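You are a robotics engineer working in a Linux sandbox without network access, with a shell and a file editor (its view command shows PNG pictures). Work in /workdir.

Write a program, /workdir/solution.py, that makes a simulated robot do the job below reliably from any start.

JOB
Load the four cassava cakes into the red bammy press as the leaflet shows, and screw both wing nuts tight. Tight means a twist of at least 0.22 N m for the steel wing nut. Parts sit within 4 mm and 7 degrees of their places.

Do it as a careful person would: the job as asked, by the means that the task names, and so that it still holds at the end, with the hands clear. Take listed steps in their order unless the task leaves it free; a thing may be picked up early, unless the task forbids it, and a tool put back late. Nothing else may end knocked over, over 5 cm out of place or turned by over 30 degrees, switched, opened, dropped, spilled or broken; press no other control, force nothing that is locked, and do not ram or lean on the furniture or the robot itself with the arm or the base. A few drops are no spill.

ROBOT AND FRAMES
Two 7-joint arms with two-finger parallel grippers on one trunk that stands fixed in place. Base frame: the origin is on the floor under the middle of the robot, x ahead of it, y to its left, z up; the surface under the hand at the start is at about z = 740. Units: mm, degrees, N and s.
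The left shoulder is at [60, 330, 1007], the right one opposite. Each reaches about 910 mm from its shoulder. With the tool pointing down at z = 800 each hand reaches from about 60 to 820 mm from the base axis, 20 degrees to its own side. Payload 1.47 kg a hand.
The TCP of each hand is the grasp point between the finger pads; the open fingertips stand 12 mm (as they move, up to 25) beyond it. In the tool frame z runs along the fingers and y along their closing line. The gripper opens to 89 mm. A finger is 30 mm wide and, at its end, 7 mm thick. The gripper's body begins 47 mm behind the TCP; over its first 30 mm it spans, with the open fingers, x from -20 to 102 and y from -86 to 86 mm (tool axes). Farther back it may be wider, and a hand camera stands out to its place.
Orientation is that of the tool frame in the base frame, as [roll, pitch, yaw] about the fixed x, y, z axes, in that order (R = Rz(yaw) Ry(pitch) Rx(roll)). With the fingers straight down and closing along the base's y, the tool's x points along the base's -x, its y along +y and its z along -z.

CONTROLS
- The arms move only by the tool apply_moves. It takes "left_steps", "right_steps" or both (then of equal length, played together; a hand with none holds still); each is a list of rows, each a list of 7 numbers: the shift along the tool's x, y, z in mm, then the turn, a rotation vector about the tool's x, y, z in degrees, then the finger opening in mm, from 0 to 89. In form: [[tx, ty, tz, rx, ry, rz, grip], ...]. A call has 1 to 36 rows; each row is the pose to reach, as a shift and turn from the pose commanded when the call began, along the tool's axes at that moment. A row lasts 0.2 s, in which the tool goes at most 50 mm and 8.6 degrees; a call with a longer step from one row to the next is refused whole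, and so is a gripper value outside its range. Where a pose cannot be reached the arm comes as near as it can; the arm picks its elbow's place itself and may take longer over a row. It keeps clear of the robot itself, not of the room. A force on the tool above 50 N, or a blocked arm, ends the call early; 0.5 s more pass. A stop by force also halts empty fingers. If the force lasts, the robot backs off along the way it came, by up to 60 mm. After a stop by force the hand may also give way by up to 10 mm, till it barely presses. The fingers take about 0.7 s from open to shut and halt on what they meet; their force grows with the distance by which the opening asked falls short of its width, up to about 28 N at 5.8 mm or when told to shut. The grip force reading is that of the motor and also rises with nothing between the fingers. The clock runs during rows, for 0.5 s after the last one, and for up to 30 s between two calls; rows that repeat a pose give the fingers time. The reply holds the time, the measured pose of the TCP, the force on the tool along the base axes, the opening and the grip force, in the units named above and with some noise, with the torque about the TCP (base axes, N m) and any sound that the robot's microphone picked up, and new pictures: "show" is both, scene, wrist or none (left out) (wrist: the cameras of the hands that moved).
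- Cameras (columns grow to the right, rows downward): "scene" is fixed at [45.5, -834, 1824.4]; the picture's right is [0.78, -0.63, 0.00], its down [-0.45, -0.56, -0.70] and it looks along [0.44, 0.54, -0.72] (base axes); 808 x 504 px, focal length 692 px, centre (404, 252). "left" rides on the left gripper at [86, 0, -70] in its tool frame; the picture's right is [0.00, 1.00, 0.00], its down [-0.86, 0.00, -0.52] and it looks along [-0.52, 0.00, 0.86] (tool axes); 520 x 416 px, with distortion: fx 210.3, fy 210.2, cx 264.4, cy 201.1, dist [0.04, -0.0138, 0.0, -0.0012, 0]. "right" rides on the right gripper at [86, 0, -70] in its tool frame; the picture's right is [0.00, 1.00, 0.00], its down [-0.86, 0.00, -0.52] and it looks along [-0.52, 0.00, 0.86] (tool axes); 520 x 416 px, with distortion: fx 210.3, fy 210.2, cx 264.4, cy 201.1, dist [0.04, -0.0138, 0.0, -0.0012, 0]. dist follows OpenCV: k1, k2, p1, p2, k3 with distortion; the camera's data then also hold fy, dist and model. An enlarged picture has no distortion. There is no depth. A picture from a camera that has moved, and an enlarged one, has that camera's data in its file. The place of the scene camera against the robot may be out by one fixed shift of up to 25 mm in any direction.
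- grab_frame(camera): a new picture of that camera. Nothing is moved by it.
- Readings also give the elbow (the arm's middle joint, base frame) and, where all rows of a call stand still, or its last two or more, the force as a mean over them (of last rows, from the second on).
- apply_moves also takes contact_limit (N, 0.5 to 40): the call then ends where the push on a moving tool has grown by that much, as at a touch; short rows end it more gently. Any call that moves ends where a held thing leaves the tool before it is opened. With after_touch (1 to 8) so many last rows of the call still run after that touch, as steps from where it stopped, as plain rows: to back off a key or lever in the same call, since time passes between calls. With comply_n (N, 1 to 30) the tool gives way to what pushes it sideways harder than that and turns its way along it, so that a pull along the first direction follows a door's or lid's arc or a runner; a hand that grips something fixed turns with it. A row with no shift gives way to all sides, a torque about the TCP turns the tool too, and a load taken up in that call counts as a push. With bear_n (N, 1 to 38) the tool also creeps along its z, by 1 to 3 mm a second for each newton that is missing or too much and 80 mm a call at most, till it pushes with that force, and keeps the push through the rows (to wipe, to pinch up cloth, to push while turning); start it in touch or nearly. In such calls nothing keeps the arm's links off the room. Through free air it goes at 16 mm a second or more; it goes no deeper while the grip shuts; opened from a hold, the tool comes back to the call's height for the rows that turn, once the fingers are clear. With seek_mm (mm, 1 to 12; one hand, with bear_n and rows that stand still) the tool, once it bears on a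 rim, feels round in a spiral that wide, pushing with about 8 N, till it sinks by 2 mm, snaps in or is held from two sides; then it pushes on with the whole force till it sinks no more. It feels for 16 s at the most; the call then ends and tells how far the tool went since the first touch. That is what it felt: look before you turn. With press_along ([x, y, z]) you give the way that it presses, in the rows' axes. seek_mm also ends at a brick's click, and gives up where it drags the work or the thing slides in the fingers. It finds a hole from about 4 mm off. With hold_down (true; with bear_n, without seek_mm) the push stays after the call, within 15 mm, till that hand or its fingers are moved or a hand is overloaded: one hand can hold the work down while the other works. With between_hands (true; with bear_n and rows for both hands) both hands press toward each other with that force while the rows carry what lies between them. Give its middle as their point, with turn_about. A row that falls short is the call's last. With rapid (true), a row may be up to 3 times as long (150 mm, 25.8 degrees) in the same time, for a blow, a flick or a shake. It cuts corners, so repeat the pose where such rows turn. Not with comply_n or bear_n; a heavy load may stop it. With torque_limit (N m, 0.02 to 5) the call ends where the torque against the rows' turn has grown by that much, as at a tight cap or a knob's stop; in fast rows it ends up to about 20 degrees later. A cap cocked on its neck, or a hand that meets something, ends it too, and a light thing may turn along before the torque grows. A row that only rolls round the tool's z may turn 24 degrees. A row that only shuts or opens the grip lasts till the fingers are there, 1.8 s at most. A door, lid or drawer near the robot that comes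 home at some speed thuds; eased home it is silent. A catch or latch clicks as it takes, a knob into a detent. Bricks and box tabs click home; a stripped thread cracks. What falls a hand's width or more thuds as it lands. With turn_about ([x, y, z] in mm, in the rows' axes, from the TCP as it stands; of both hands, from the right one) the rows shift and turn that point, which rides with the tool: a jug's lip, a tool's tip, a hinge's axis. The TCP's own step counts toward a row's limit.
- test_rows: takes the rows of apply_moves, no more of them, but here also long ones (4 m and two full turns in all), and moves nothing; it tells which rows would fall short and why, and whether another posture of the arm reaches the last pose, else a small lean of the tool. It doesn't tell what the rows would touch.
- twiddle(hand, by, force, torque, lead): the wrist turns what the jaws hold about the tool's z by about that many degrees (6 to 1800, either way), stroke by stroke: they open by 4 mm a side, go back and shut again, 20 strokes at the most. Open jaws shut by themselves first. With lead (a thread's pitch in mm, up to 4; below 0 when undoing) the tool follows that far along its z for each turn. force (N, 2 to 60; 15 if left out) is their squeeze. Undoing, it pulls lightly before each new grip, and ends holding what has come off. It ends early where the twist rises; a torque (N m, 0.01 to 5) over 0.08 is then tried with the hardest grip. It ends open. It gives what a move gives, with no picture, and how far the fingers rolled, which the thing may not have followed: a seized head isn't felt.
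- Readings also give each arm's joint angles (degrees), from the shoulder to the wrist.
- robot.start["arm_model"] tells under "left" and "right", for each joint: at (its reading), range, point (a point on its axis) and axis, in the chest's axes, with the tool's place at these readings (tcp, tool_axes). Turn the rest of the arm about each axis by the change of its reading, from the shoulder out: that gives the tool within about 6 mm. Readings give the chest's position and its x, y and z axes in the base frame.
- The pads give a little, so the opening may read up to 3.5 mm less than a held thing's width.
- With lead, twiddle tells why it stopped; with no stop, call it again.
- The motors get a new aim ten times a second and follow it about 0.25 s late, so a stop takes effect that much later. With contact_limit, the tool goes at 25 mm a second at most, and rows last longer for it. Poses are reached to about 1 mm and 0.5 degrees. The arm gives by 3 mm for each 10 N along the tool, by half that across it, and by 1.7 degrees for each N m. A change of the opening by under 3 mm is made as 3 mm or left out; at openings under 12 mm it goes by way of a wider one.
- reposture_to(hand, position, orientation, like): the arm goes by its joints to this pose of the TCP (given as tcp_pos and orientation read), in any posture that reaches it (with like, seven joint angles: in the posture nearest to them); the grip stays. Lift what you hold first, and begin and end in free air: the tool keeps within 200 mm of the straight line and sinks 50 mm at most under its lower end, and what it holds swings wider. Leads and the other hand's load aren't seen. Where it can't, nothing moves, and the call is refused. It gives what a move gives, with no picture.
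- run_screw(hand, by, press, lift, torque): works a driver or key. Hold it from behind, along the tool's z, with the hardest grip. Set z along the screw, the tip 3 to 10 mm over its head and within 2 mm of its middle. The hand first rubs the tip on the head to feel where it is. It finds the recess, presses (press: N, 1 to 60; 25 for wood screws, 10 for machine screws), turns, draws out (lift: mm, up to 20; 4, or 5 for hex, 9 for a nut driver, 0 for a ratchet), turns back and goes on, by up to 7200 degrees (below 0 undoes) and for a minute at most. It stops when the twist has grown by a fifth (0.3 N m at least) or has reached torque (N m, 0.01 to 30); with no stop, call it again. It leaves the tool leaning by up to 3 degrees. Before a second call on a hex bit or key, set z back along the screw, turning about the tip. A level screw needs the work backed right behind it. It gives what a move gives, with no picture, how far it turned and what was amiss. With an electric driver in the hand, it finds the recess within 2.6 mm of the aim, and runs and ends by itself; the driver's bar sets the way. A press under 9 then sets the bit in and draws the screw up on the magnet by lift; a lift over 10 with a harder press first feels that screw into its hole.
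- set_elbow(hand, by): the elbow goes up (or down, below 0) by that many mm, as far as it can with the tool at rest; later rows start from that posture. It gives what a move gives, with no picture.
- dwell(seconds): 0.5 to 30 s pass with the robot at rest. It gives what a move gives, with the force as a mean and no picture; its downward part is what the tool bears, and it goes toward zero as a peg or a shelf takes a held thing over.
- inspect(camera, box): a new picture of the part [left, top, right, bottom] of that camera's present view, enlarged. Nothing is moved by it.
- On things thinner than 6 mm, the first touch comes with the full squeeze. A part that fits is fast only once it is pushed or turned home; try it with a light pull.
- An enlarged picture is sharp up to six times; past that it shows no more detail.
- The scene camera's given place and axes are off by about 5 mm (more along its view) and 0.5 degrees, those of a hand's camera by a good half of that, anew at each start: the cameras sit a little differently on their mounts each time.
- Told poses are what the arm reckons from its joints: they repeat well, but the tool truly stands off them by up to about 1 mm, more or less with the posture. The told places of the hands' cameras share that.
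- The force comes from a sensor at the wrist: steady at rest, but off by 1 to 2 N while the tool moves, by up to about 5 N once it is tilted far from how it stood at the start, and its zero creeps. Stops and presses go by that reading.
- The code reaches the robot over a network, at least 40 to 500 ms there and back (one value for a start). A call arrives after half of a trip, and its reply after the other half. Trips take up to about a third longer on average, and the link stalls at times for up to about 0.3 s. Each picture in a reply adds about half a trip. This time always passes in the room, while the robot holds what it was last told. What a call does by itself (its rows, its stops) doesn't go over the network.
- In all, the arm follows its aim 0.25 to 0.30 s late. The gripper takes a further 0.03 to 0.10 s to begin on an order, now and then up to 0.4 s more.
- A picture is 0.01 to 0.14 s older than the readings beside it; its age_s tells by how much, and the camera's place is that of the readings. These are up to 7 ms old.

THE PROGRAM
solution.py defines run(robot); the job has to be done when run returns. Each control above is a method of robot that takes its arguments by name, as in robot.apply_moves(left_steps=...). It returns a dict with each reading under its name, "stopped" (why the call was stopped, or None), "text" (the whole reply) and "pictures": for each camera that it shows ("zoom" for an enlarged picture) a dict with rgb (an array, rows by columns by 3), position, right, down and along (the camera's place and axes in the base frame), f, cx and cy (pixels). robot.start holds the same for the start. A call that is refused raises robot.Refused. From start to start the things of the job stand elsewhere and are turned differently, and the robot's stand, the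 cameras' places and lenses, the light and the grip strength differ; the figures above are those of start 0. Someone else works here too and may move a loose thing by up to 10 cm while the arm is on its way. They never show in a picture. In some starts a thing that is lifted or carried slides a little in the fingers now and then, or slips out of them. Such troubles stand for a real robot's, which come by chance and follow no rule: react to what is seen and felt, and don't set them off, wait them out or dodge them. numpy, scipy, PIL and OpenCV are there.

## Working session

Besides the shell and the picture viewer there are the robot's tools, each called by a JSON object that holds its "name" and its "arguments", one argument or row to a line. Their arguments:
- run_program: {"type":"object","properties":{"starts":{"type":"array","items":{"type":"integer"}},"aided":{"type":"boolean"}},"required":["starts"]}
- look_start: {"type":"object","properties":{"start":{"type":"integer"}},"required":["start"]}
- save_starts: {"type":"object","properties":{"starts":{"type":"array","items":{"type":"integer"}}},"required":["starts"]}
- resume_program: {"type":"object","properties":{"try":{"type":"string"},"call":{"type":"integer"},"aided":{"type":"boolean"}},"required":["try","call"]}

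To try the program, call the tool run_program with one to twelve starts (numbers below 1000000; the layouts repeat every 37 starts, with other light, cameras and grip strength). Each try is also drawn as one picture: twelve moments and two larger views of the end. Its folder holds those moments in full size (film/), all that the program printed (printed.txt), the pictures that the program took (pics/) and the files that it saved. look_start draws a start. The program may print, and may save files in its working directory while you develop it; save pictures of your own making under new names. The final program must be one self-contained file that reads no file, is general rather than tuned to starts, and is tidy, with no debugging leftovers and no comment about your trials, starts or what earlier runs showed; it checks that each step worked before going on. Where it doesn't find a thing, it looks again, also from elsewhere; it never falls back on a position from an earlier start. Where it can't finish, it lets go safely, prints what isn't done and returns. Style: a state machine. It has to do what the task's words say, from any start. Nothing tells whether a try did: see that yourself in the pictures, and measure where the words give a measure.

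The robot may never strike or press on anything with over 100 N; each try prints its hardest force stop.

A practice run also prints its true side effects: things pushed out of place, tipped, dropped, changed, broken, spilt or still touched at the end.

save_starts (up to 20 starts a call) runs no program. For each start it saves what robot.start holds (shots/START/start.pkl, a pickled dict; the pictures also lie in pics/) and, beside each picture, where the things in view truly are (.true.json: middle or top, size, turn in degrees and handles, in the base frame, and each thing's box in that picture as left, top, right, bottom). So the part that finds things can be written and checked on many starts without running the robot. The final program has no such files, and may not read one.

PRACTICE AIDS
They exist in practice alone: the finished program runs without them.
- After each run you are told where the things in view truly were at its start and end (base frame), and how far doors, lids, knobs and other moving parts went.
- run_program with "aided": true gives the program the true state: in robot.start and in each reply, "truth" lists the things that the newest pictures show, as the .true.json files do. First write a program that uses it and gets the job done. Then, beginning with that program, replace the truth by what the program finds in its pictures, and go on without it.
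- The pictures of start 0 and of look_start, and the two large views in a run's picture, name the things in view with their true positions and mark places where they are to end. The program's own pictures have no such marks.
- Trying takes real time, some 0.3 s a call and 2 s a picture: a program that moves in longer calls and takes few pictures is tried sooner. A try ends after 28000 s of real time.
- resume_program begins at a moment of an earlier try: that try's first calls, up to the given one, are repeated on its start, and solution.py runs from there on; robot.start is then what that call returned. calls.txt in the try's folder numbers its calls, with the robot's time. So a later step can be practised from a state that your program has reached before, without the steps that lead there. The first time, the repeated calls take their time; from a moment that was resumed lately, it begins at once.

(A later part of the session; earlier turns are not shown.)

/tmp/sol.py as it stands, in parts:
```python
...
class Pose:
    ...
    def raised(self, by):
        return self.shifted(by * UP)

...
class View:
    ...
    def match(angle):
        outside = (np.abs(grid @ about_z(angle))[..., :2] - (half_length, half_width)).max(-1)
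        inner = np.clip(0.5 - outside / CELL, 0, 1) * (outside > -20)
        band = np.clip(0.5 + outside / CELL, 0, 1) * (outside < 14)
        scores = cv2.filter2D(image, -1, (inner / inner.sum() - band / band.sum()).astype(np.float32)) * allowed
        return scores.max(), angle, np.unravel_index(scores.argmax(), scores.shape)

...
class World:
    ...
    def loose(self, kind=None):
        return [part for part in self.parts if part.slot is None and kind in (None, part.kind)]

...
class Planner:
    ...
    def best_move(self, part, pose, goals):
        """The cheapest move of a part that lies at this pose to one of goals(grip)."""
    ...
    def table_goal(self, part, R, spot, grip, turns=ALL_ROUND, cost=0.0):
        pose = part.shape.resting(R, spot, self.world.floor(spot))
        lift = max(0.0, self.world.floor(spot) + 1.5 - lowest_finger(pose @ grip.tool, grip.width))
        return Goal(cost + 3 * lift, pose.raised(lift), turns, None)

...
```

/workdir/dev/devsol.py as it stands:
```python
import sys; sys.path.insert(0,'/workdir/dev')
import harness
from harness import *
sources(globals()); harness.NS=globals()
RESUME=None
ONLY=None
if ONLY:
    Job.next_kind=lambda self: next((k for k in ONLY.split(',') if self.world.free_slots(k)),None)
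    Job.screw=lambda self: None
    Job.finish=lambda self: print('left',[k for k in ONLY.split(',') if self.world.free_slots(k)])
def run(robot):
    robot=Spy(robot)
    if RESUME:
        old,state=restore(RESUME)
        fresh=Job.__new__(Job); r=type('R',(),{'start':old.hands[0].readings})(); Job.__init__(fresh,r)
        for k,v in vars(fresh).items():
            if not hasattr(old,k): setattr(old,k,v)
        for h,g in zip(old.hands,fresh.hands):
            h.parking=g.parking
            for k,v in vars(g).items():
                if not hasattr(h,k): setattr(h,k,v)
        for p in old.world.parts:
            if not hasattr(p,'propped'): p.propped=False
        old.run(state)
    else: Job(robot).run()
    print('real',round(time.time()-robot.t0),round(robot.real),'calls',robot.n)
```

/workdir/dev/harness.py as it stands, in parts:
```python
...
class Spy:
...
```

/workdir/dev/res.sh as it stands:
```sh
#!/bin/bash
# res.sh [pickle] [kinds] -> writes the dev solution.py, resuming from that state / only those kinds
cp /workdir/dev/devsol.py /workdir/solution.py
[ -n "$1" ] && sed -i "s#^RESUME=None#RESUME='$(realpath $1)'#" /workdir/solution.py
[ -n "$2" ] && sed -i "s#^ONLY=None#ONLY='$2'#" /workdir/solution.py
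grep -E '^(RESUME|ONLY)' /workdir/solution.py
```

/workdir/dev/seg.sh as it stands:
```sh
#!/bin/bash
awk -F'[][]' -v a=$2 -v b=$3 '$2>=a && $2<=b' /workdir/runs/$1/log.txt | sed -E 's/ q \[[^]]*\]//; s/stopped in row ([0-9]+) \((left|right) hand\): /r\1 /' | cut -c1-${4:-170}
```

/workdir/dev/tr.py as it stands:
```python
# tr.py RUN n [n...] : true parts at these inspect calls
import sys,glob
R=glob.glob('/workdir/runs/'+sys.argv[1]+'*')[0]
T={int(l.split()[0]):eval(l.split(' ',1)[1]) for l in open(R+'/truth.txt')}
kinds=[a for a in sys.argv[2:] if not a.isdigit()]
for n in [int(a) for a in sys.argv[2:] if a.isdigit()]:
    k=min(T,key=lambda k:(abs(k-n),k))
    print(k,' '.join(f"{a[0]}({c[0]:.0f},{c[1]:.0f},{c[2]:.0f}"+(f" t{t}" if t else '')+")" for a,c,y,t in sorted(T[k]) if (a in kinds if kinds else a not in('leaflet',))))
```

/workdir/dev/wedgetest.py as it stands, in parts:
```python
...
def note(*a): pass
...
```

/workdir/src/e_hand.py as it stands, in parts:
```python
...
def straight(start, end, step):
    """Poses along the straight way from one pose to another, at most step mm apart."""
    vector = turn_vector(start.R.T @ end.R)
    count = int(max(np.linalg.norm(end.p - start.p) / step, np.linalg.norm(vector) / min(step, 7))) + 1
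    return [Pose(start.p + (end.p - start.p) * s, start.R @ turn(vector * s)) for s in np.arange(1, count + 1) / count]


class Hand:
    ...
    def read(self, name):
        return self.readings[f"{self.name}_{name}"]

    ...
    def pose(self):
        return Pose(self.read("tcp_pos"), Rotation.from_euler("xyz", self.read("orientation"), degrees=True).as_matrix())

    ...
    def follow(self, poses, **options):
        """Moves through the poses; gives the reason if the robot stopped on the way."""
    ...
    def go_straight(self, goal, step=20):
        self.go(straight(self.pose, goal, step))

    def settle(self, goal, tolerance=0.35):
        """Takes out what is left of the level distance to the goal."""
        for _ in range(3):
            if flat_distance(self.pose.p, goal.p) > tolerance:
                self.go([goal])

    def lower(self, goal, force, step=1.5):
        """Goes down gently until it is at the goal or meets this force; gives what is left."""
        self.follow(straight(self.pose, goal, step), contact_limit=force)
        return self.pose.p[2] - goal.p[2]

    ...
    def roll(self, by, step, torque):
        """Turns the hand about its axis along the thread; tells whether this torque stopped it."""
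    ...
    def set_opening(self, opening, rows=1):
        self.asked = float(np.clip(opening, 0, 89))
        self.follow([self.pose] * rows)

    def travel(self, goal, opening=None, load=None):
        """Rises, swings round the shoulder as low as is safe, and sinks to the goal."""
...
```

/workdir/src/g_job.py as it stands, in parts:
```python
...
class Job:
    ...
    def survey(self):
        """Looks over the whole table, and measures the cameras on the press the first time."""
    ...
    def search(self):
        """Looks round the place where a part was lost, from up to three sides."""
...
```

{"name": "run_program", "arguments": {
  "starts": [148,125,152,164,113,85],
  "aided": true
}}

```text
start 148: the program ran to its end; ended at 710 s after 509 calls; force stops 0; side effects: bam cake broken; picture: runs/032_start148/film.png
truly, at the start (base frame, mm): press ring middle [602.0, 244.0, 758.0], turned 135.0 degrees; cassava cake middle [616.0, -384.0, 755.0], turned -90.0 degrees; wooden plunger middle [659.0, 132.0, 760.0], turned -44.0 degrees; press ring middle [437.0, 197.0, 758.0], turned -73.0 degrees; cassava cake middle [616.0, -464.0, 755.0], turned -90.0 degrees; wooden plunger middle [722.0, -33.0, 760.0], turned -78.0 degrees; press ring middle [707.0, 251.0, 758.0], turned 71.0 degrees; cassava cake middle [696.0, -384.0, 755.0], turned -90.0 degrees; wooden plunger middle [711.0, -121.0, 760.0], turned -113.0 degrees; press ring middle [498.0, 281.0, 758.0], turned -44.0 degrees; cassava cake middle [696.0, -464.0, 755.0], turned -90.0 degrees; wooden plunger middle [673.0, -193.0, 760.0], turned -79.0 degrees; press bar middle [467.0, -141.0, 749.0], turned -91.0 degrees; steel wing nut middle [728.0, 122.0, 751.0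], turned -105.0 degrees; steel wing nut middle [708.0, -256.0, 751.0], turned -90.0 degrees
truly, at the end (base frame, mm): press ring middle [602.0, 244.0, 758.0], turned 135.0 degrees; cassava cake middle [616.0, -384.0, 755.0], turned -90.0 degrees; wooden plunger middle [659.0, 132.0, 760.0], turned -44.0 degrees; press ring middle [437.0, 197.0, 758.0], turned -73.0 degrees; cassava cake middle [617.0, -464.0, 755.0], turned -89.0 degrees; wooden plunger middle [722.0, -33.0, 760.0], turned -78.0 degrees; press ring middle [707.0, 251.0, 758.0], turned 71.0 degrees; cassava cake middle [695.0, -384.0, 755.0], turned -91.0 degrees; wooden plunger middle [711.0, -121.0, 760.0], turned -113.0 degrees; press ring middle [498.0, 281.0, 758.0], turned -44.0 degrees; cassava cake middle [695.0, -464.0, 755.0], turned -90.0 degrees; wooden plunger middle [673.0, -193.0, 760.0], turned -79.0 degrees; press bar middle [467.0, -141.0, 749.0], turned -91.0 degrees; steel wing nut middle [728.0, 122.0, 751.0], turned -105.0 degrees; steel wing nut middle [708.0, -256.0, 751.0], turned -90.0 degrees; blue enamel tray middle [656.0, -424.0, 746.0], turned -90.0 degrees
final 30
force 31.9 8.2

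start 125: the program ran to its end; ended at 670 s after 506 calls; force stops 0; side effects: none; picture: runs/032_start125/film.png
truly, at the start (base frame, mm): press ring middle [713.0, 216.0, 758.0], turned -165.0 degrees; cassava cake middle [570.0, -549.0, 755.0], turned -73.0 degrees; wooden plunger middle [536.0, 49.0, 760.0], turned 29.0 degrees; press ring middle [402.0, 27.0, 758.0], turned 123.0 degrees; cassava cake middle [593.0, -625.0, 755.0], turned -73.0 degrees; wooden plunger middle [667.0, -91.0, 760.0], turned -104.0 degrees; press ring middle [554.0, 149.0, 758.0], turned -126.0 degrees; cassava cake middle [647.0, -526.0, 755.0], turned -73.0 degrees; wooden plunger middle [700.0, -243.0, 760.0], turned -60.0 degrees; press ring middle [702.0, 23.0, 758.0], turned -84.0 degrees; cassava cake middle [670.0, -602.0, 755.0], turned -73.0 degrees; wooden plunger middle [676.0, -334.0, 760.0], turned -121.0 degrees; press bar middle [439.0, -228.0, 749.0], turned 65.0 degrees; steel wing nut middle [768.0, 100.0, 749.0], turned 128.0 degrees; steel wing nut middle [495.0, -471.0, 749.0], turned -128.0 degrees
truly, at the end (base frame, mm): press ring middle [713.0, 216.0, 758.0], turned -165.0 degrees; cassava cake middle [571.0, -549.0, 755.0], turned -69.0 degrees; wooden plunger middle [536.0, 49.0, 760.0], turned 29.0 degrees; press ring middle [402.0, 27.0, 758.0], turned 123.0 degrees; cassava cake middle [594.0, -627.0, 755.0], turned -69.0 degrees; wooden plunger middle [667.0, -91.0, 760.0], turned -104.0 degrees; press ring middle [554.0, 149.0, 758.0], turned -126.0 degrees; cassava cake middle [648.0, -525.0, 755.0], turned -75.0 degrees; wooden plunger middle [700.0, -243.0, 760.0], turned -60.0 degrees; press ring middle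 [702.0, 23.0, 758.0], turned -84.0 degrees; cassava cake middle [670.0, -602.0, 755.0], turned -69.0 degrees; wooden plunger middle [676.0, -334.0, 760.0], turned -121.0 degrees; press bar middle [439.0, -228.0, 749.0], turned 65.0 degrees; steel wing nut middle [768.0, 100.0, 749.0], turned 128.0 degrees; steel wing nut middle [495.0, -471.0, 749.0], turned -128.0 degrees; blue enamel tray middle [619.0, -575.0, 746.0], turned -73.0 degrees
final None

start 152: the program ran to its end; ended at 771 s after 508 calls; force stops 0; side effects: bam cake broken; picture: runs/032_start152/film.png
truly, at the start (base frame, mm): press ring middle [674.0, 148.0, 758.0], turned -150.0 degrees; cassava cake middle [614.0, -441.0, 755.0], turned -106.0 degrees; wooden plunger middle [703.0, -32.0, 760.0], turned -105.0 degrees; press ring middle [597.0, 107.0, 758.0], turned 2.0 degrees; cassava cake middle [592.0, -518.0, 755.0], turned -106.0 degrees; wooden plunger middle [791.0, 86.0, 760.0], turned -172.0 degrees; press ring middle [756.0, 187.0, 758.0], turned 34.0 degrees; cassava cake middle [691.0, -463.0, 755.0], turned -106.0 degrees; wooden plunger middle [535.0, -327.0, 760.0], turned 44.0 degrees; press ring middle [658.0, 42.0, 758.0], turned -111.0 degrees; cassava cake middle [669.0, -540.0, 755.0], turned -106.0 degrees; wooden plunger middle [439.0, -351.0, 760.0], turned 64.0 degrees; press bar middle [482.0, -95.0, 749.0], turned -88.0 degrees; steel wing nut middle [540.0, 183.0, 749.0], turned -160.0 degrees; steel wing nut middle [752.0, -376.0, 751.0], turned -67.0 degrees
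truly, at the end (base frame, mm): press ring middle [674.0, 148.0, 758.0], turned -150.0 degrees; cassava cake middle [615.0, -442.0, 755.0], turned -107.0 degrees; wooden plunger middle [703.0, -32.0, 760.0], turned -105.0 degrees; press ring middle [597.0, 107.0, 758.0], turned 2.0 degrees; cassava cake middle [592.0, -517.0, 755.0], turned -104.0 degrees; wooden plunger middle [791.0, 86.0, 760.0], turned -172.0 degrees; press ring middle [756.0, 187.0, 758.0], turned 34.0 degrees; cassava cake middle [692.0, -465.0, 755.0], turned -107.0 degrees; wooden plunger middle [535.0, -327.0, 760.0], turned 44.0 degrees; press ring middle [658.0, 42.0, 758.0], turned -111.0 degrees; cassava cake middle [668.0, -542.0, 755.0], turned -107.0 degrees; wooden plunger middle [439.0, -351.0, 760.0], turned 64.0 degrees; press bar middle [482.0, -95.0, 749.0], turned -88.0 degrees; steel wing nut middle [540.0, 183.0, 749.0], turned -160.0 degrees; steel wing nut middle [752.0, -376.0, 751.0], turned -67.0 degrees; blue enamel tray middle [641.0, -491.0, 746.0], turned -106.0 degrees
final 26
force 31.1 12.0

start 164: the program ran to its end; ended at 629 s after 508 calls; force stops 0; side effects: none; picture: runs/032_start164/film.png
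truly, at the start (base frame, mm): press ring middle [616.0, 221.0, 758.0], turned -129.0 degrees; cassava cake middle [539.0, -430.0, 755.0], turned -90.0 degrees; wooden plunger middle [716.0, 129.0, 760.0], turned -85.0 degrees; press ring middle [627.0, 102.0, 758.0], turned -137.0 degrees; cassava cake middle [539.0, -510.0, 755.0], turned -90.0 degrees; wooden plunger middle [758.0, -49.0, 760.0], turned -114.0 degrees; press ring middle [722.0, 269.0, 758.0], turned 44.0 degrees; cassava cake middle [619.0, -430.0, 755.0], turned -90.0 degrees; wooden plunger middle [741.0, -177.0, 760.0], turned -52.0 degrees; press ring middle [545.0, 167.0, 758.0], turned 44.0 degrees; cassava cake middle [619.0, -510.0, 755.0], turned -90.0 degrees; wooden plunger middle [778.0, -266.0, 760.0], turned -104.0 degrees; press bar middle [451.0, -42.0, 749.0], turned -101.0 degrees; steel wing nut middle [776.0, 64.0, 751.0], turned -115.0 degrees; steel wing nut middle [778.0, -409.0, 749.0], turned -83.0 degrees
truly, at the end (base frame, mm): press ring middle [616.0, 221.0, 758.0], turned -129.0 degrees; cassava cake middle [540.0, -430.0, 755.0], turned -89.0 degrees; wooden plunger middle [716.0, 129.0, 760.0], turned -85.0 degrees; press ring middle [627.0, 102.0, 758.0], turned -137.0 degrees; cassava cake middle [538.0, -510.0, 755.0], turned -91.0 degrees; wooden plunger middle [758.0, -49.0, 760.0], turned -114.0 degrees; press ring middle [722.0, 269.0, 758.0], turned 44.0 degrees; cassava cake middle [620.0, -430.0, 755.0], turned -90.0 degrees; wooden plunger middle [741.0, -177.0, 760.0], turned -52.0 degrees; press ring middle [545.0, 167.0, 758.0], turned 44.0 degrees; cassava cake middle [620.0, -511.0, 755.0], turned -90.0 degrees; wooden plunger middle [778.0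, -266.0, 760.0], turned -104.0 degrees; press bar middle [451.0, -42.0, 749.0], turned -101.0 degrees; steel wing nut middle [776.0, 64.0, 751.0], turned -115.0 degrees; steel wing nut middle [778.0, -409.0, 749.0], turned -83.0 degrees; blue enamel tray middle [578.0, -470.0, 746.0], turned -90.0 degrees
final None

start 113: the program ran to its end; ended at 640 s after 510 calls; force stops 0; side effects: bam cake broken; picture: runs/032_start113/film.png
truly, at the start (base frame, mm): press ring middle [418.0, 189.0, 758.0], turned -44.0 degrees; cassava cake middle [559.0, -435.0, 755.0], turned -118.0 degrees; wooden plunger middle [686.0, 30.0, 760.0], turned -91.0 degrees; press ring middle [502.0, 79.0, 758.0], turned -72.0 degrees; cassava cake middle [522.0, -506.0, 755.0], turned -118.0 degrees; wooden plunger middle [744.0, 117.0, 760.0], turned -21.0 degrees; press ring middle [573.0, 273.0, 758.0], turned -170.0 degrees; cassava cake middle [630.0, -473.0, 755.0], turned -118.0 degrees; wooden plunger middle [740.0, -115.0, 760.0], turned -59.0 degrees; press ring middle [681.0, 169.0, 758.0], turned 145.0 degrees; cassava cake middle [593.0, -544.0, 755.0], turned -118.0 degrees; wooden plunger middle [709.0, -287.0, 760.0], turned -95.0 degrees; press bar middle [429.0, -227.0, 749.0], turned 86.0 degrees; steel wing nut middle [759.0, 192.0, 749.0], turned -41.0 degrees; steel wing nut middle [674.0, -346.0, 751.0], turned -72.0 degrees
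truly, at the end (base frame, mm): press ring middle [418.0, 189.0, 758.0], turned -44.0 degrees; cassava cake middle [559.0, -436.0, 755.0], turned -121.0 degrees; wooden plunger middle [686.0, 30.0, 760.0], turned -91.0 degrees; press ring middle [502.0, 79.0, 758.0], turned -72.0 degrees; cassava cake middle [522.0, -506.0, 755.0], turned -116.0 degrees; wooden plunger middle [744.0, 117.0, 760.0], turned -21.0 degrees; press ring middle [573.0, 273.0, 758.0], turned -170.0 degrees; cassava cake middle [629.0, -472.0, 755.0], turned -122.0 degrees; wooden plunger middle [740.0, -115.0, 760.0], turned -59.0 degrees; press ring middle [681.0, 169.0, 758.0], turned 145.0 degrees; cassava cake middle [593.0, -544.0, 755.0], turned -115.0 degrees; wooden plunger middle [709.0, -287.0, 760.0], turned -95.0 degrees; press bar middle [429.0, -227.0, 749.0], turned 86.0 degrees; steel wing nut middle [759.0, 192.0, 749.0], turned -41.0 degrees; steel wing nut middle [674.0, -346.0, 751.0], turned -72.0 degrees; blue enamel tray middle [575.0, -489.0, 746.0], turned -118.0 degrees
final 26
force 29.7 13.3

start 85: the program ran to its end; ended at 717 s after 505 calls; force stops 0; side effects: bam cake broken; picture: runs/032_start85/film.png
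truly, at the start (base frame, mm): press ring middle [431.0, 262.0, 758.0], turned 8.0 degrees; cassava cake middle [558.0, -381.0, 755.0], turned -114.0 degrees; wooden plunger middle [799.0, 136.0, 760.0], turned 165.0 degrees; press ring middle [591.0, 166.0, 758.0], turned 109.0 degrees; cassava cake middle [526.0, -454.0, 755.0], turned -114.0 degrees; wooden plunger middle [685.0, -72.0, 760.0], turned -90.0 degrees; press ring middle [372.0, 52.0, 758.0], turned -40.0 degrees; cassava cake middle [631.0, -413.0, 755.0], turned -114.0 degrees; wooden plunger middle [681.0, -204.0, 760.0], turned -52.0 degrees; press ring middle [707.0, 74.0, 758.0], turned -95.0 degrees; cassava cake middle [599.0, -486.0, 755.0], turned -114.0 degrees; wooden plunger middle [663.0, -262.0, 760.0], turned -70.0 degrees; press bar middle [388.0, -177.0, 749.0], turned -59.0 degrees; steel wing nut middle [514.0, -105.0, 749.0], turned -6.0 degrees; steel wing nut middle [740.0, -351.0, 751.0], turned -80.0 degrees
truly, at the end (base frame, mm): press ring middle [431.0, 262.0, 758.0], turned 8.0 degrees; cassava cake middle [559.0, -382.0, 755.0], turned -109.0 degrees; wooden plunger middle [799.0, 136.0, 760.0], turned 165.0 degrees; press ring middle [591.0, 166.0, 758.0], turned 109.0 degrees; cassava cake middle [525.0, -454.0, 755.0], turned -116.0 degrees; wooden plunger middle [685.0, -72.0, 760.0], turned -90.0 degrees; press ring middle [372.0, 52.0, 758.0], turned -40.0 degrees; cassava cake middle [632.0, -412.0, 755.0], turned -111.0 degrees; wooden plunger middle [681.0, -204.0, 760.0], turned -52.0 degrees; press ring middle [707.0, 74.0, 758.0], turned -95.0 degrees; cassava cake middle [599.0, -487.0, 755.0], turned -119.0 degrees; wooden plunger middle [663.0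, -262.0, 760.0], turned -70.0 degrees; press bar middle [388.0, -177.0, 749.0], turned -59.0 degrees; steel wing nut middle [514.0, -105.0, 749.0], turned -6.0 degrees; steel wing nut middle [740.0, -351.0, 751.0], turned -80.0 degrees; blue enamel tray middle [578.0, -433.0, 746.0], turned -114.0 degrees
final None
```

```bash
cd /workdir; python - <<'P'
import glob,re,collections,numpy as np
for f in sorted(glob.glob('runs/032*/log.txt')):
    D=collections.defaultdict(list)
    for l in open(f):
        m=re.search(r'CLOSE (\w) (\S+) (.*)',l)
        if m: D[m[1]].append((m[2],np.array(eval(m[3]))))
    print(f)
    for v,rs in D.items():
        F=np.array([r[1][:,1] for r in rs]); O=np.array([r[1][:,0] for r in rs])
        print(' ',v,'stops closing',sum('x' in r[0][:-3] for r in rs),'holding',sum(r[0][-3:].count('x') for r in rs),'first',F[:,0],'later min/mean/max',F[:,1:].min(),F[:,1:].mean().round(1),F[:,1:].max(),'op',O[:,1:].mean().round(1))
P
grep -B9 -A3 "CLOSE" runs/032_start85/log.txt | sed -E 's/q \[[^]]*\]//' | cut -c1-190 | sed -n 1,75p
```

```text
runs/032_start113/log.txt
  A stops closing 3 holding 0 first [2.2 1.6 3.8 3.  3.8 3.3 3.7 1.8] later min/mean/max 0.8 2.7 3.9 op 37.5
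  B stops closing 0 holding 0 first [2.4 1.9 1.8 2.2 2.8 2.  2.3 2.6] later min/mean/max 1.5 2.4 3.0 op 37.8
  C stops closing 0 holding 0 first [2.4 2.  2.3 2.7 3.1 2.9 2.3 2.5] later min/mean/max 1.7 2.4 3.1 op 37.8
  D stops closing 1 holding 0 first [1.6 1.5 2.1 2.1 1.9 3.3 1.7 1.8] later min/mean/max 0.9 2.0 2.7 op 38.4
  E stops closing 0 holding 0 first [3.8 3.8 3.9 4.6 4.1 4.8 4.2 3.4] later min/mean/max 3.3 4.1 4.8 op 36.4
  F stops closing 0 holding 2 first [1.9 2.  2.7 2.  8.  1.9 2.2 1.7] later min/mean/max 1.5 2.4 4.8 op 37.9
  G stops closing 0 holding 0 first [2.7 2.  3.7 2.9 2.3 1.8 2.8 2.5] later min/mean/max 1.7 2.7 3.5 op 37.3
runs/032_start125/log.txt
  A stops closing 3 holding 1 first [0.  1.4 3.2 3.5 3.4 3.6 0.7 2.2] later min/mean/max 1.1 2.8 4.5 op 37.2
  B stops closing 0 holding 0 first [2.2 1.9 3.5 3.2 3.  2.7 2.6 2. ] later min/mean/max 0.8 2.4 3.2 op 37.6
  C stops closing 1 holding 0 first [2.2 0.  2.2 2.1 2.3 2.2 2.5 1.9] later min/mean/max 1.7 2.3 3.0 op 37.6
  D stops closing 0 holding 0 first [1.9 1.8 1.8 1.5 1.8 2.3 2.1 1.2] later min/mean/max 0.5 1.7 2.6 op 38.1
  E stops closing 2 holding 1 first [3.1 2.9 4.6 9.8 4.7 4.2 3.6 5.6] later min/mean/max 2.1 3.6 4.9 op 36.2
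  F stops closing 0 holding 2 first [ 1.5  2.   2.8  1.7  9.9 11.   1.4  1.2] later min/mean/max 1.1 2.4 7.4 op 37.6
  G stops closing 1 holding 0 first [1.5 1.4 3.1 2.1 2.8 3.4 2.4 1.6] later min/mean/max 1.1 2.3 3.3 op 37.2
runs/032_start148/log.txt
  A stops closing 5 holding 0 first [4.1 2.8 2.5 3.3 4.5 1.2 1.3 0. ] later min/mean/max 0.7 2.2 4.6 op 37.4
  B stops closing 2 holding 0 first [2.1 2.1 3.5 1.7 4.2 2.  2.2 0.4] later min/mean/max 0.7 2.0 3.1 op 37.5
  C stops closing 1 holding 0 first [2.3 2.4 2.3 2.8 3.1 1.  2.7 0.8] later min/mean/max 0.7 1.9 3.1 op 37.6
  D stops closing 1 holding 0 first [2.  1.6 1.3 1.7 2.1 0.  1.5 1. ] later min/mean/max 0.1 1.3 2.1 op 38.3
  E stops closing 3 holding 1 first [5.  0.7 4.  4.9 2.3 3.  2.2 1.9] later min/mean/max 1.7 3.4 6.2 op 35.7
  F stops closing 1 holding 0 first [2.4 1.9 2.4 2.6 1.4 1.1 0.6 0.1] later min/mean/max 0.5 1.9 2.8 op 37.3
  G stops closing 1 holding 1 first [2.6 1.7 2.6 0.2 2.5 1.8 0.8 1.7] later min/mean/max 0.1 1.8 3.2 op 37.0
runs/032_start152/log.txt
  A stops closing 5 holding 0 first [0.9 2.8 3.9 3.  2.9 2.7 4.2 4. ] later min/mean/max 2.0 2.7 3.3 op 37.8
  B stops closing 1 holding 0 first [3.1 1.4 2.6 3.2 5.1 2.2 3.2 2.6] later min/mean/max 2.2 2.8 3.3 op 38.1
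  C stops closing 1 holding 2 first [1.3 1.7 3.5 2.9 2.8 3.3 2.8 2.5] later min/mean/max 0.2 2.6 3.5 op 38.0
  D stops closing 0 holding 0 first [1.9 1.3 2.2 2.  2.  1.8 2.3 1.3] later min/mean/max 1.2 2.0 2.7 op 38.8
  E stops closing 0 holding 0 first [3.7 3.  3.7 5.2 3.5 5.2 4.7 4. ] later min/mean/max 3.6 4.4 5.4 op 36.6
  F stops closing 0 holding 5 first [6.8 3.4 6.4 3.  4.6 3.1 3.6 4.5] later min/mean/max 1.5 2.8 4.6 op 38.2
  G stops closing 2 holding 1 first [3.9 2.5 3.4 2.4 3.2 3.2 3.1 3.2] later min/mean/max 1.9 3.0 6.6 op 37.9
runs/032_start164/log.txt
  A stops closing 1 holding 1 first [2.1 1.3 4.2 1.3 4.2 1.6 5.8 3.5] later min/mean/max 1.2 3.3 5.6 op 37.1
  B stops closing 4 holding 0 first [4.1 0.  1.4 0.7 4.2 2.3 2.9 3. ] later min/mean/max 0.8 2.5 4.5 op 37.4
  C stops closing 1 holding 0 first [2.3 2.7 6.6 1.  4.8 3.6 2.7 1.8] later min/mean/max 1.2 2.8 4.8 op 37.2
  D stops closing 1 holding 0 first [3.3 1.2 0.1 1.8 3.4 2.2 2.3 1.6] later min/mean/max 1.0 2.1 3.6 op 38.0
  E stops closing 5 holding 1 first [3.7 6.  4.7 0.7 4.1 3.7 4.9 2.6] later min/mean/max 2.5 3.9 5.0 op 35.9
  F stops closing 2 holding 0 first [2.3 1.  2.5 2.  6.2 4.  3.1 0.9] later min/mean/max 0.9 2.2 3.8 op 36.9
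  G stops closing 3 holding 0 first [2.6 1.8 2.3 2.9 3.4 2.4 0.5 1.2] later min/mean/max 0.7 2.1 4.4 op 36.9
runs/032_start85/log.txt
  A stops closing 3 holding 0 first [2.5 2.1 4.9 2.  2.7 1.  0.3 2. ] later min/mean/max 0.6 2.3 4.8 op 37.5
  B stops closing 1 holding 0 first [2.6 2.  2.4 1.1 2.  1.3 3.1 1.8] later min/mean/max 0.6 2.0 2.9 op 37.7
  C stops closing 3 holding 0 first [2.8 3.6 2.4 0.2 3.1 1.  1.6 2.1] later min/mean/max 0.6 1.9 2.9 op 37.6
  D stops closing 0 holding 0 first [1.9 1.8 1.6 2.1 1.5 0.2 1.8 0.4] later min/mean/max 0.1 1.5 2.3 op 38.1
  E stops closing 6 holding 1 first [5.5 3.3 4.  3.  0.5 1.9 5.5 3.6] later min/mean/max 1.7 3.0 4.3 op 35.8
  F stops closing 0 holding 0 first [1.7 2.1 1.7 1.4 0.9 0.6 1.5 1.3] later min/mean/max 0.7 1.5 2.4 op 37.6
  G stops closing 3 holding 0 first [2.1 0.  1.9 2.4 0.3 0.6 2.3 2.2] later min/mean/max 0.6 1.7 3.1 op 37.2
[37] r apply 2  t104 [599.9, -488.2, 822.3] [179.9, -0.3, 70.3] F [0.0, 0.0, 0.0] op 56.0 56.0 0.2  
[38] r apply 2  t105 [599.4, -488.9, 822.3] [180.0, 0.2, 69.8] F [0.1, 0.0, -0.1] op 56.0 56.0 0.1  
[39] r apply 12 {'contact_limit': 6} t108 [598.4, -488.1, 776.3] [180.0, 0.2, 69.8] F [0.1, 0.1, 0.2] op 56.0 56.0 0.0  
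[40] r apply 3  t110 [598.4, -488.2, 776.5] [180.0, 0.2, 69.8] F [0.1, 0.1, 0.0] op 45.0 44.8 0.1  
[41] r apply 3  t111 [598.4, -488.2, 776.6] [180.0, 0.2, 69.8] F [0.1, 0.0, 0.1] op 41.0 41.3 0.9  
[42] r apply 3  t113 [598.2, -488.1, 775.9] [-179.9, 0.2, 69.8] F [-0.1, 0.0, 0.0] op 37.0 38.1 2.5  stopped in row 3 (right hand): the held thing left the tool; the commanded pose is now th
[43] r apply 2  t114 [598.2, -488.1, 775.8] [180.0, 0.2, 69.8] F [0.0, 0.0, 0.1] op 37.0 38.1 2.7  
[44] r apply 2  t115 [598.3, -488.1, 775.9] [180.0, 0.2, 69.8] F [0.0, 0.0, 0.1] op 37.0 38.1 2.2  
[45] r apply 2  t116 [598.3, -488.1, 775.9] [180.0, 0.2, 69.8] F [0.0, 0.1, 0.0] op 37.0 38.1 2.5  
[45] # CLOSE A ..x... [(38.1, 2.5), (38.1, 2.7), (38.1, 2.2), (38.1, 2.5)]
[46] r apply 1  t118 [598.3, -488.1, 775.9] [180.0, 0.2, 69.8] F [0.1, 0.1, 0.0] op 44.0 43.5 0.0  
[47] r apply 1  t119 [598.3, -488.1, 775.9] [180.0, 0.2, 69.8] F [0.0, 0.0, 0.1] op 54.0 53.8 0.1  
[48] r apply 2  t121 [598.9, -488.5, 777.0] [180.0, 0.2, 69.8] F [0.0, 0.1, -0.1] op 54.0 53.8 0.1  
[49] r apply 1  t122 [598.9, -488.4, 777.0] [180.0, 0.2, 69.8] F [-0.1, 0.1, -0.1] op 45.0 44.8 0.1  
[50] r apply 3  t123 [599.0, -488.5, 777.4] [180.0, 0.2, 69.8] F [0.1, 0.1, 1.0] op 37.0 38.1 2.6  
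[51] r apply 2  t125 [599.0, -488.5, 777.4] [180.0, 0.2, 69.8] F [0.2, 0.0, 1.0] op 37.0 38.1 2.3  
[52] r apply 2  t126 [599.0, -488.4, 777.4] [180.0, 0.2, 69.8] F [0.3, 0.0, 1.1] op 37.0 38.1 2.7  
[53] r apply 2  t127 [599.0, -488.4, 777.4] [180.0, 0.2, 69.8] F [0.3, 0.0, 1.2] op 37.0 38.1 2.7  
[53] # CLOSE B ..... [(38.1, 2.6), (38.1, 2.3), (38.1, 2.7), (38.1, 2.7)]
[54] r apply 1  t128 [598.9, -488.4, 777.3] [180.0, 0.2, 69.8] F [-0.1, 0.0, -0.1] op 44.0 43.5 0.1  
[55] r apply 1  t130 [599.0, -488.4, 777.4] [180.0, 0.2, 69.8] F [-0.1, 0.1, -0.1] op 54.0 53.8 0.1  
[56] r apply 2  t131 [599.4, -487.8, 776.1] [180.0, -0.3, 70.3] F [0.0, 0.2, 0.0] op 54.0 53.8 0.0  
[57] r apply 3  t132 [599.5, -487.9, 776.6] [179.9, -0.3, 70.3] F [0.3, 0.2, 1.2] op 37.0 38.1 2.8  
[58] r apply 2  t134 [599.5, -487.9, 776.6] [180.0, -0.3, 70.3] F [-0.2, 0.2, 0.2] op 37.0 38.1 2.9  
[59] r apply 2  t135 [599.5, -487.9, 776.6] [180.0, -0.3, 70.3] F [-0.2, 0.2, 0.1] op 37.0 38.1 2.3  
[60] r apply 2  t136 [599.5, -487.9, 776.6] [180.0, -0.3, 70.3] F [0.0, 0.2, 0.0] op 37.0 38.1 2.6  
[60] # CLOSE C .... [(38.1, 2.8), (38.1, 2.9), (38.1, 2.3), (38.1, 2.6)]
[61] r apply 1  t137 [599.6, -487.9, 776.6] [180.0, -0.3, 70.3] F [0.0, 0.2, 0.1] op 44.0 43.5 0.0  
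[62] r apply 1  t138 [599.5, -487.9, 776.6] [180.0, -0.3, 70.3] F [0.0, 0.2, 0.0] op 54.0 53.8 0.1  
[63] r apply 2  t140 [598.9, -488.6, 776.7] [-180.0, 0.2, 69.8] F [0.1, 0.2, 0.0] op 54.0 53.8 0.0  
[64] r apply 1  t141 [599.0, -488.5, 776.7] [-180.0, 0.2, 69.8] F [0.1, 0.1, 0.0] op 44.0 43.5 0.0  
[65] r apply 3  t142 [599.0, -488.5, 777.1] [-180.0, 0.2, 69.8] F [0.2, 0.1, 1.0] op 38.0 38.4 1.9  
[66] r apply 2  t144 [599.0, -488.5, 777.1] [-180.0, 0.2, 69.8] F [0.4, 0.1, 1.1] op 38.0 38.4 2.3  
[67] r apply 2  t145 [599.0, -488.5, 777.1] [-180.0, 0.2, 69.8] F [0.5, 0.1, 1.1] op 38.0 38.4 1.8  
[68] r apply 2  t146 [599.0, -488.5, 777.1] [-180.0, 0.2, 69.8] F [0.4, 0.1, 1.1] op 38.0 38.4 1.9  
[68] # CLOSE D ..... [(38.4, 1.9), (38.4, 2.3), (38.4, 1.8), (38.4, 1.9)]
[69] r apply 1  t147 [598.9, -488.5, 777.0] [-180.0, 0.2, 69.8] F [0.3, 0.2, 0.0] op 44.0 44.5 0.1  
[70] r apply 1  t149 [599.0, -488.5, 777.1] [-180.0, 0.2, 69.8] F [0.1, 0.1, 0.0] op 54.0 54.4 0.1  
[71] r apply 2  t150 [599.5, -487.6, 777.2] [-180.0, 0.2, 69.8] F [0.2, 0.1, 0.0] op 54.0 54.4 0.0  
[72] r apply 1  t151 [599.1, -488.4, 777.2] [-180.0, 0.0, 70.1] F [0.1, 0.2, 0.1] op 45.0 45.1 0.0  
[73] r apply 3  t153 [598.6, -488.1, 777.2] [-180.0, 0.0, 70.1] F [0.1, 0.4, 0.1] op 35.0 37.1 5.5  stopped in row 3 (right hand): the held thing left the tool; the commanded pose is now the
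[74] r apply 2  t154 [598.8, -488.1, 777.0] [-180.0, 0.0, 70.1] F [0.3, -0.1, 0.2] op 35.0 36.5 3.3  
[75] r apply 2  t155 [598.8, -488.1, 777.0] [-180.0, 0.0, 70.1] F [0.2, 0.0, 0.3] op 35.0 36.5 3.2  
[76] r apply 2  t157 [598.8, -488.1, 777.0] [-180.0, 0.0, 70.1] F [0.2, 0.1, 0.3] op 35.0 36.5 3.2  
[76] # CLOSE E .x... [(37.1, 5.5), (36.5, 3.3), (36.5, 3.2), (36.5, 3.2)]
[77] r apply 1  t158 [598.8, -488.1, 777.0] [-180.0, 0.0, 70.1] F [0.2, 0.1, 0.1] op 44.0 44.2 0.1  
[78] r apply 1  t159 [598.8, -488.0, 777.0] [-180.0, 0.0, 70.1] F [0.2, 0.1, 0.1] op 54.0 54.1 0.0  
[79] r apply 2  t160 [598.8, -488.1, 777.0] [-180.0, 0.0, 70.1] F [0.3, 0.2, 0.0] op 54.0 54.1 0.0  
[80] r apply 1  t161 [599.6, -488.5, 776.9] [-180.0, 0.0, 70.1] F [0.2, 0.1, -0.1] op 45.0 44.8 0.1  
[81] r apply 1  t163 [599.7, -488.5, 777.3] [-180.0, 0.0, 70.1] F [0.3, 0.1, 0.6] op 37.0 38.1 1.7  
[82] r apply 2  t164 [599.7, -488.5, 777.3] [-180.0, 0.0, 70.1] F [0.5, 0.1, 1.1] op 37.0 38.1 2.3  
[83] r apply 2  t165 [599.7, -488.5, 777.3] [-180.0, 0.0, 70.1] F [0.4, 0.1, 1.1] op 37.0 38.1 1.9  
[84] r apply 2  t166 [599.7, -488.5, 777.3] [-180.0, 0.0, 70.1] F [0.4, 0.1, 1.0] op 37.0 38.1 2.0  
[84] # CLOSE F ..... [(38.1, 1.7), (38.1, 2.3), (38.1, 1.9), (38.1, 2.0)]
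[85] r apply 1  t168 [599.2, -488.3, 777.1] [-180.0, 0.0, 70.1] F [0.2, 0.3, -0.1] op 44.0 43.5 0.1  
[86] r apply 1  t169 [599.3, -488.3, 777.1] [-180.0, 0.0, 70.1] F [0.2, 0.2, 0.0] op 54.0 53.8 0.1  
[87] r apply 2  t170 [599.3, -488.3, 777.1] [-180.0, 0.0, 70.1] F [0.1, 0.3, -0.2] op 54.0 53.8 0.0  
[88] r apply 1  t171 [599.3, -488.3, 777.1] [-180.0, 0.0, 70.1] F [0.1, 0.3, -0.1] op 43.0 42.9 0.1  
[89] r apply 1  t172 [599.3, -488.3, 777.2] [-180.0, 0.0, 70.1] F [0.0, 0.3, 0.0] op 40.0 40.0 0.4  
[90] r apply 1  t173 [599.2, -488.4, 777.6] [-180.0, 0.0, 70.1] F [0.2, 0.2, 0.6] op 37.0 37.1 2.1  
[91] r apply 2  t174 [599.2, -488.4, 777.6] [-180.0, 0.0, 70.1] F [0.2, 0.0, 0.8] op 37.0 37.1 2.9  
[92] r apply 2  t176 [599.1, -488.4, 777.6] [-180.0, 0.0, 70.1] F [0.4, 0.0, 0.9] op 37.0 37.1 3.0  
[93] r apply 2  t177 [599.1, -488.4, 777.6] [-180.0, 0.0, 70.1] F [0.2, 0.2, 1.0] op 37.0 37.1 3.1  
[93] # CLOSE G ...... [(37.1, 2.1), (37.1, 2.9), (37.1, 3.0), (37.1, 3.1)]
[94] r apply 1  t178 [599.2, -488.2, 776.5] [-180.0, 0.0, 70.1] F [0.0, 0.3, -0.1] op 44.0 43.5 0.0  
[95] r apply 1  t179 [599.3, -488.2, 776.7] [-180.0, 0.0, 70.1] F [0.1, 0.2, 0.0] op 54.0 53.8 0.1  
[96] r apply 2  t181 [599.3, -488.2, 776.7] [-180.0, 0.0, 70.1] F [0.1, 0.2, 0.0] op 54.0 53.8 0.0  
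[97] r apply 3  t182 [599.4, -488.1, 777.7] [180.0, 0.0, 69.6] F [0.1, 0.2, 0.0] op 45.0 44.8 0.1  
[98] r apply 3  t184 [599.3, -488.1, 777.7] [180.0, 0.0, 69.6] F [0.1, 0.1, -0.1] op 41.0 40.6 0.1  
[99] r apply 3  t185 [599.5, -488.1, 778.1] [180.0, 0.0, 69.6] F [0.2, 0.0, 0.8] op 37.0 37.8 2.1  
[100] r apply 2  t186 [599.4, -488.1, 778.1] [180.0, 0.0, 69.6] F [0.3, -0.1, 1.1] op 37.0 38.1 2.1  
[101] r apply 2  t187 [599.4, -488.1, 778.1] [180.0, 0.0, 69.6] F [0.4, 0.0, 1.1] op 37.0 38.1 1.5  
[102] r apply 2  t189 [599.4, -488.1, 778.1] [180.0, 0.0, 69.6] F [0.4, 0.0, 1.0] op 37.0 38.1 2.0  
[102] # CLOSE A ...... [(37.8, 2.1), (38.1, 2.1), (38.1, 1.5), (38.1, 2.0)]
[103] r apply 1  t190 [599.3, -488.2, 776.9] [180.0, 0.0, 69.6] F [0.1, 0.1, 0.1] op 44.0 43.5 0.0  
```

```bash
cd /workdir; dev/seg.sh 031_start152 118 128 190; python dev/tr.py 031_start152 117 127 cake | cut -c1-250; dev/seg.sh 031_start164 137 143 190; python - <<'P'
import glob,re,collections,numpy as np
# force readings while a cake is carried
for f in sorted(glob.glob('/workdir/runs/028*/log.txt')+glob.glob('/workdir/runs/031*/log.txt')):
    F=[];st=None;out=[]
    for l in open(f):
        m=re.match(r'\[(\d+)\] == (\w+)',l)
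        if m: st=m[2]
        m=re.search(r'^\[(\d+)\].* op 37.0 (\S+) (\S+)',l)
        if m and st in('carry','set_in','set_down'):
            F.append(float(m[3]))
            if 'left the tool' in l or float(m[3])<1 or float(m[3])>4.5: out.append((m[1],st,m[2],m[3],'LEFT'*('left the' in l)))
    print(f[14:27],len(F),np.percentile(F,[0,10,50,90,100]).round(1),out)
P
```

```text
[118] r apply 3  t276 [690.0, -462.5, 818.9] [-179.9, -0.1, 30.0] F [0.0, 0.3, 0.1] op 56.0 56.0 0.0 
[119] r apply 11 {'contact_limit': 6} t279 [690.5, -463.0, 777.5] [179.8, 0.2, 30.0] F [0.2, 0.1, 0.1] op 56.0 56.0 0.2 
[120] r apply 3  t281 [690.5, -463.1, 777.7] [179.8, 0.2, 30.0] F [0.2, 0.0, -0.1] op 45.0 45.2 0.0 
[121] r apply 3  t283 [690.5, -463.1, 777.8] [179.8, 0.2, 30.0] F [0.2, 0.1, 0.1] op 41.0 41.6 0.6 
[122] r apply 3  t285 [691.0, -463.1, 777.7] [179.8, 0.2, 30.0] F [0.4, -0.3, 0.4] op 37.0 38.9 3.5 r3 the held thing left the tool; the commanded pose is now the measured one
[122] == carry real 291
[123] r apply 19  t290 [628.4, -274.5, 855.5] [179.9, 0.1, 49.6] F [0.3, 0.2, 0.2] op 37.0 36.7 0.0 
[123] == set_in real 295
[123] # TROUBLE the cake has left the fingers
[123] == recover real 295
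[124] r apply 1  t291 [628.2, -274.7, 855.5] [179.9, 0.1, 50.1] F [0.2, 0.2, 0.1] op 49.0 48.8 0.1 
[125] r apply 8  t294 [628.8, -275.0, 926.3] [179.8, 0.0, 50.1] F [0.5, 0.1, -0.1] op 49.0 48.8 0.1 
[125] == search real 298
[126] r apply 3  t296 [622.5, -279.5, 905.3] [-179.8, 0.4, 45.5] F [0.3, 0.1, 0.0] op 89.0 88.7 0.0 
[127] r inspect [113, 42, 413, 282]
[127] # target 0.91 184 [ 0.28 -0.11 -0.09]
[127] # in slot cake 0 0.39 36 [ 2.15  1.4  -0.04] lean 0.1
[127] # target 0.86 176 [-0.12 -0.32 -0.15]
[127] # in slot cake 1 0.42 52 [ 0.47 -0.67  0.2 ] lean 0.1
[127] # target 0.0 0 [0. 0. 0.]
[127] # in slot cake 3 0.0 0 [0. 0. 0.] lean 0.0
[127] # missing []
[127] == choose real 301
[127] # move cake right 0 17 [ 690.88 -462.12  755.  ] 0 tilt 0 0
[127] == fetch real 302
[128] r apply 10  t301 [690.9, -462.4, 846.2] [180.0, -0.4, 69.7] F [0.4, -0.3, 0.2] op 56.0 55.6 0.1 
117 c(592,-518,755) c(627,-144,771) c(669,-540,755) c(691,-463,755)
127 c(592,-518,755) c(627,-144,771) c(669,-540,755) c(692,-463,755)
[137] r apply 11 {'contact_limit': 6} t278 [618.2, -510.9, 776.9] [-179.8, 0.1, 50.0] F [-0.1, -0.1, -0.2] op 56.0 55.6 0.0 
[138] r apply 3  t279 [618.3, -510.7, 777.1] [-179.9, 0.1, 50.0] F [-0.2, 0.0, 0.0] op 45.0 44.8 0.1 
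[139] r apply 3  t280 [618.3, -510.7, 777.1] [-179.9, 0.1, 50.0] F [-0.4, -0.3, 0.2] op 41.0 40.8 0.6 
[140] r apply 3  t282 [618.5, -510.8, 777.7] [-179.8, 0.1, 50.0] F [-0.4, -0.1, 0.2] op 37.0 38.4 3.5 r3 the held thing left the tool; the commanded pose is now the measured one
[140] == carry real 291
[141] r apply 18  t283 [618.4, -510.4, 806.7] [-179.8, 0.1, 50.0] F [0.1, 0.5, 0.3] op 37.0 37.2 0.1 r2 the held thing left the tool; the commanded pose is now the measured one
[141] # TROUBLE r2 the held thing left the tool; the commanded pose is now the measured one
[141] == recover real 292
[142] r apply 1  t284 [618.1, -510.3, 806.7] [-179.6, 0.1, 50.0] F [0.0, -0.2, -0.2] op 49.2 49.2 0.2 
[143] r apply 8  t286 [618.0, -510.3, 877.1] [-179.6, 0.1, 50.0] F [0.0, 0.1, 0.1] op 49.2 49.2 0.0 
[143] == search real 294
028_start113/ 19 [0.8 1.4 1.8 3.3 3.5] [('180', 'set_in', '38.1', '0.8', '')]
028_start114/ 25 [0.1 1.7 2.5 3.2 3.6] [('124', 'carry', '37.1', '0.1', 'LEFT'), ('136', 'carry', '37.1', '2.3', 'LEFT')]
028_start117/ 24 [1.3 1.7 2.6 3.8 3.9] []
028_start124/ 23 [2.  2.5 3.  3.3 3.7] []
028_start125/ 20 [1.3 1.8 2.2 2.8 2.9] []
028_start127/ 19 [1.2 1.6 2.2 3.3 3.6] []
028_start128/ 16 [2.3 2.9 3.2 3.5 3.5] []
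028_start129/ 44 [1.7 1.8 2.2 2.6 3.2] []
028_start152/ 23 [1.8 1.9 2.2 2.6 2.7] []
028_start159/ 20 [2.  2.2 2.4 2.9 3.2] []
028_start79/l 20 [2.3 2.6 2.9 3.5 3.7] []
028_start89/l 18 [1.7 2.  2.7 3.1 3.4] []
031_start113/ 21 [1.5 2.  2.5 3.8 4. ] []
031_start124/ 22 [2.2 2.4 2.7 3.1 4.1] []
031_start125/ 14 [0.8 1.3 1.6 2.4 2.8] [('147', 'set_in', '37.6', '0.8', '')]
031_start129/ 18 [1.8 2.1 2.5 3.3 3.4] []
031_start148/ 21 [1.2 1.6 2.2 2.6 3. ] []
031_start152/ 18 [0.  2.  2.8 3.4 3.6] [('123', 'carry', '36.7', '0.0', '')]
031_start154/ 16 [1.8 2.  2.4 2.8 2.9] []
031_start157/ 22 [2.5 2.6 2.8 3.2 3.5] []
031_start160/ 24 [1.8 2.5 2.8 3.1 3.2] []
031_start164/ 22 [0.1 1.9 4.  4.5 4.7] [('141', 'carry', '37.2', '0.1', 'LEFT'), ('159', 'set_in', '36.0', '4.6', ''), ('172', 'carry', '36.8', '4.7', '')]
031_start165/ 17 [2.3 2.5 2.8 3.1 3.5] []
031_start79/l 18 [2.3 2.5 3.  3.6 3.8] []
```

```bash
cd /workdir; dev/res.sh; cat > dev/exp_close.py <<'P'


def EXP(job):
    job.survey(); w=job.world; pl=job.planner; pl.hands=job.hands[:1]; hand=job.hands[0]; job.use(hand)
    S={'B':(45,37,0),'D':(44,38,0),'H':(45,38,1),'I':(45,37,1),'J':(45,39,0)}
    for n,part in enumerate(w.loose('cake')):
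        pl.known={}
        m=pl.best_move(part,part.pose,lambda g:[pl.table_goal(part,part.pose.R,part.middle,g)])
        hand.travel(m.pick.raised(45),56); hand.settle(m.pick.raised(45),.7); hand.lower(m.pick,6,4)
        for rep in range(4):
          for v in np.roll(list('BDHIJ'),n):
            a,b,up=S[v]; st=[]; fs=[]
            def rec(s): st.append(bool(s)); fs.append((hand.read('opening'),hand.read('gripper_force')))
            hand.asked=a; hand.follow([m.pick]*2)
            hand.asked=b; rec(hand.follow([m.pick.raised(up)]*3))
            if st[-1]: hand.follow([hand.pose]*3)
            rec(hand.follow(straight(hand.pose,hand.pose.raised(30),15)+[m.pick.raised(30)]*2))
            rec(hand.follow(straight(hand.pose,m.pick.raised(1.5),8)+[m.pick.raised(1.5)]))
            note('CLOSE',v,''.join('x' if s else '.' for s in st),fs)
            hand.set_opening(45)
        hand.set_opening(54); hand.go_straight(m.pick.raised(60))
def run(robot):
    robot=Spy(robot)
    try: EXP(Job(robot))
    except Exception: print('END',traceback.format_exc()[-400:])
P
cat dev/exp_close.py >> solution.py
```

```text
RESUME=None
ONLY=None
```

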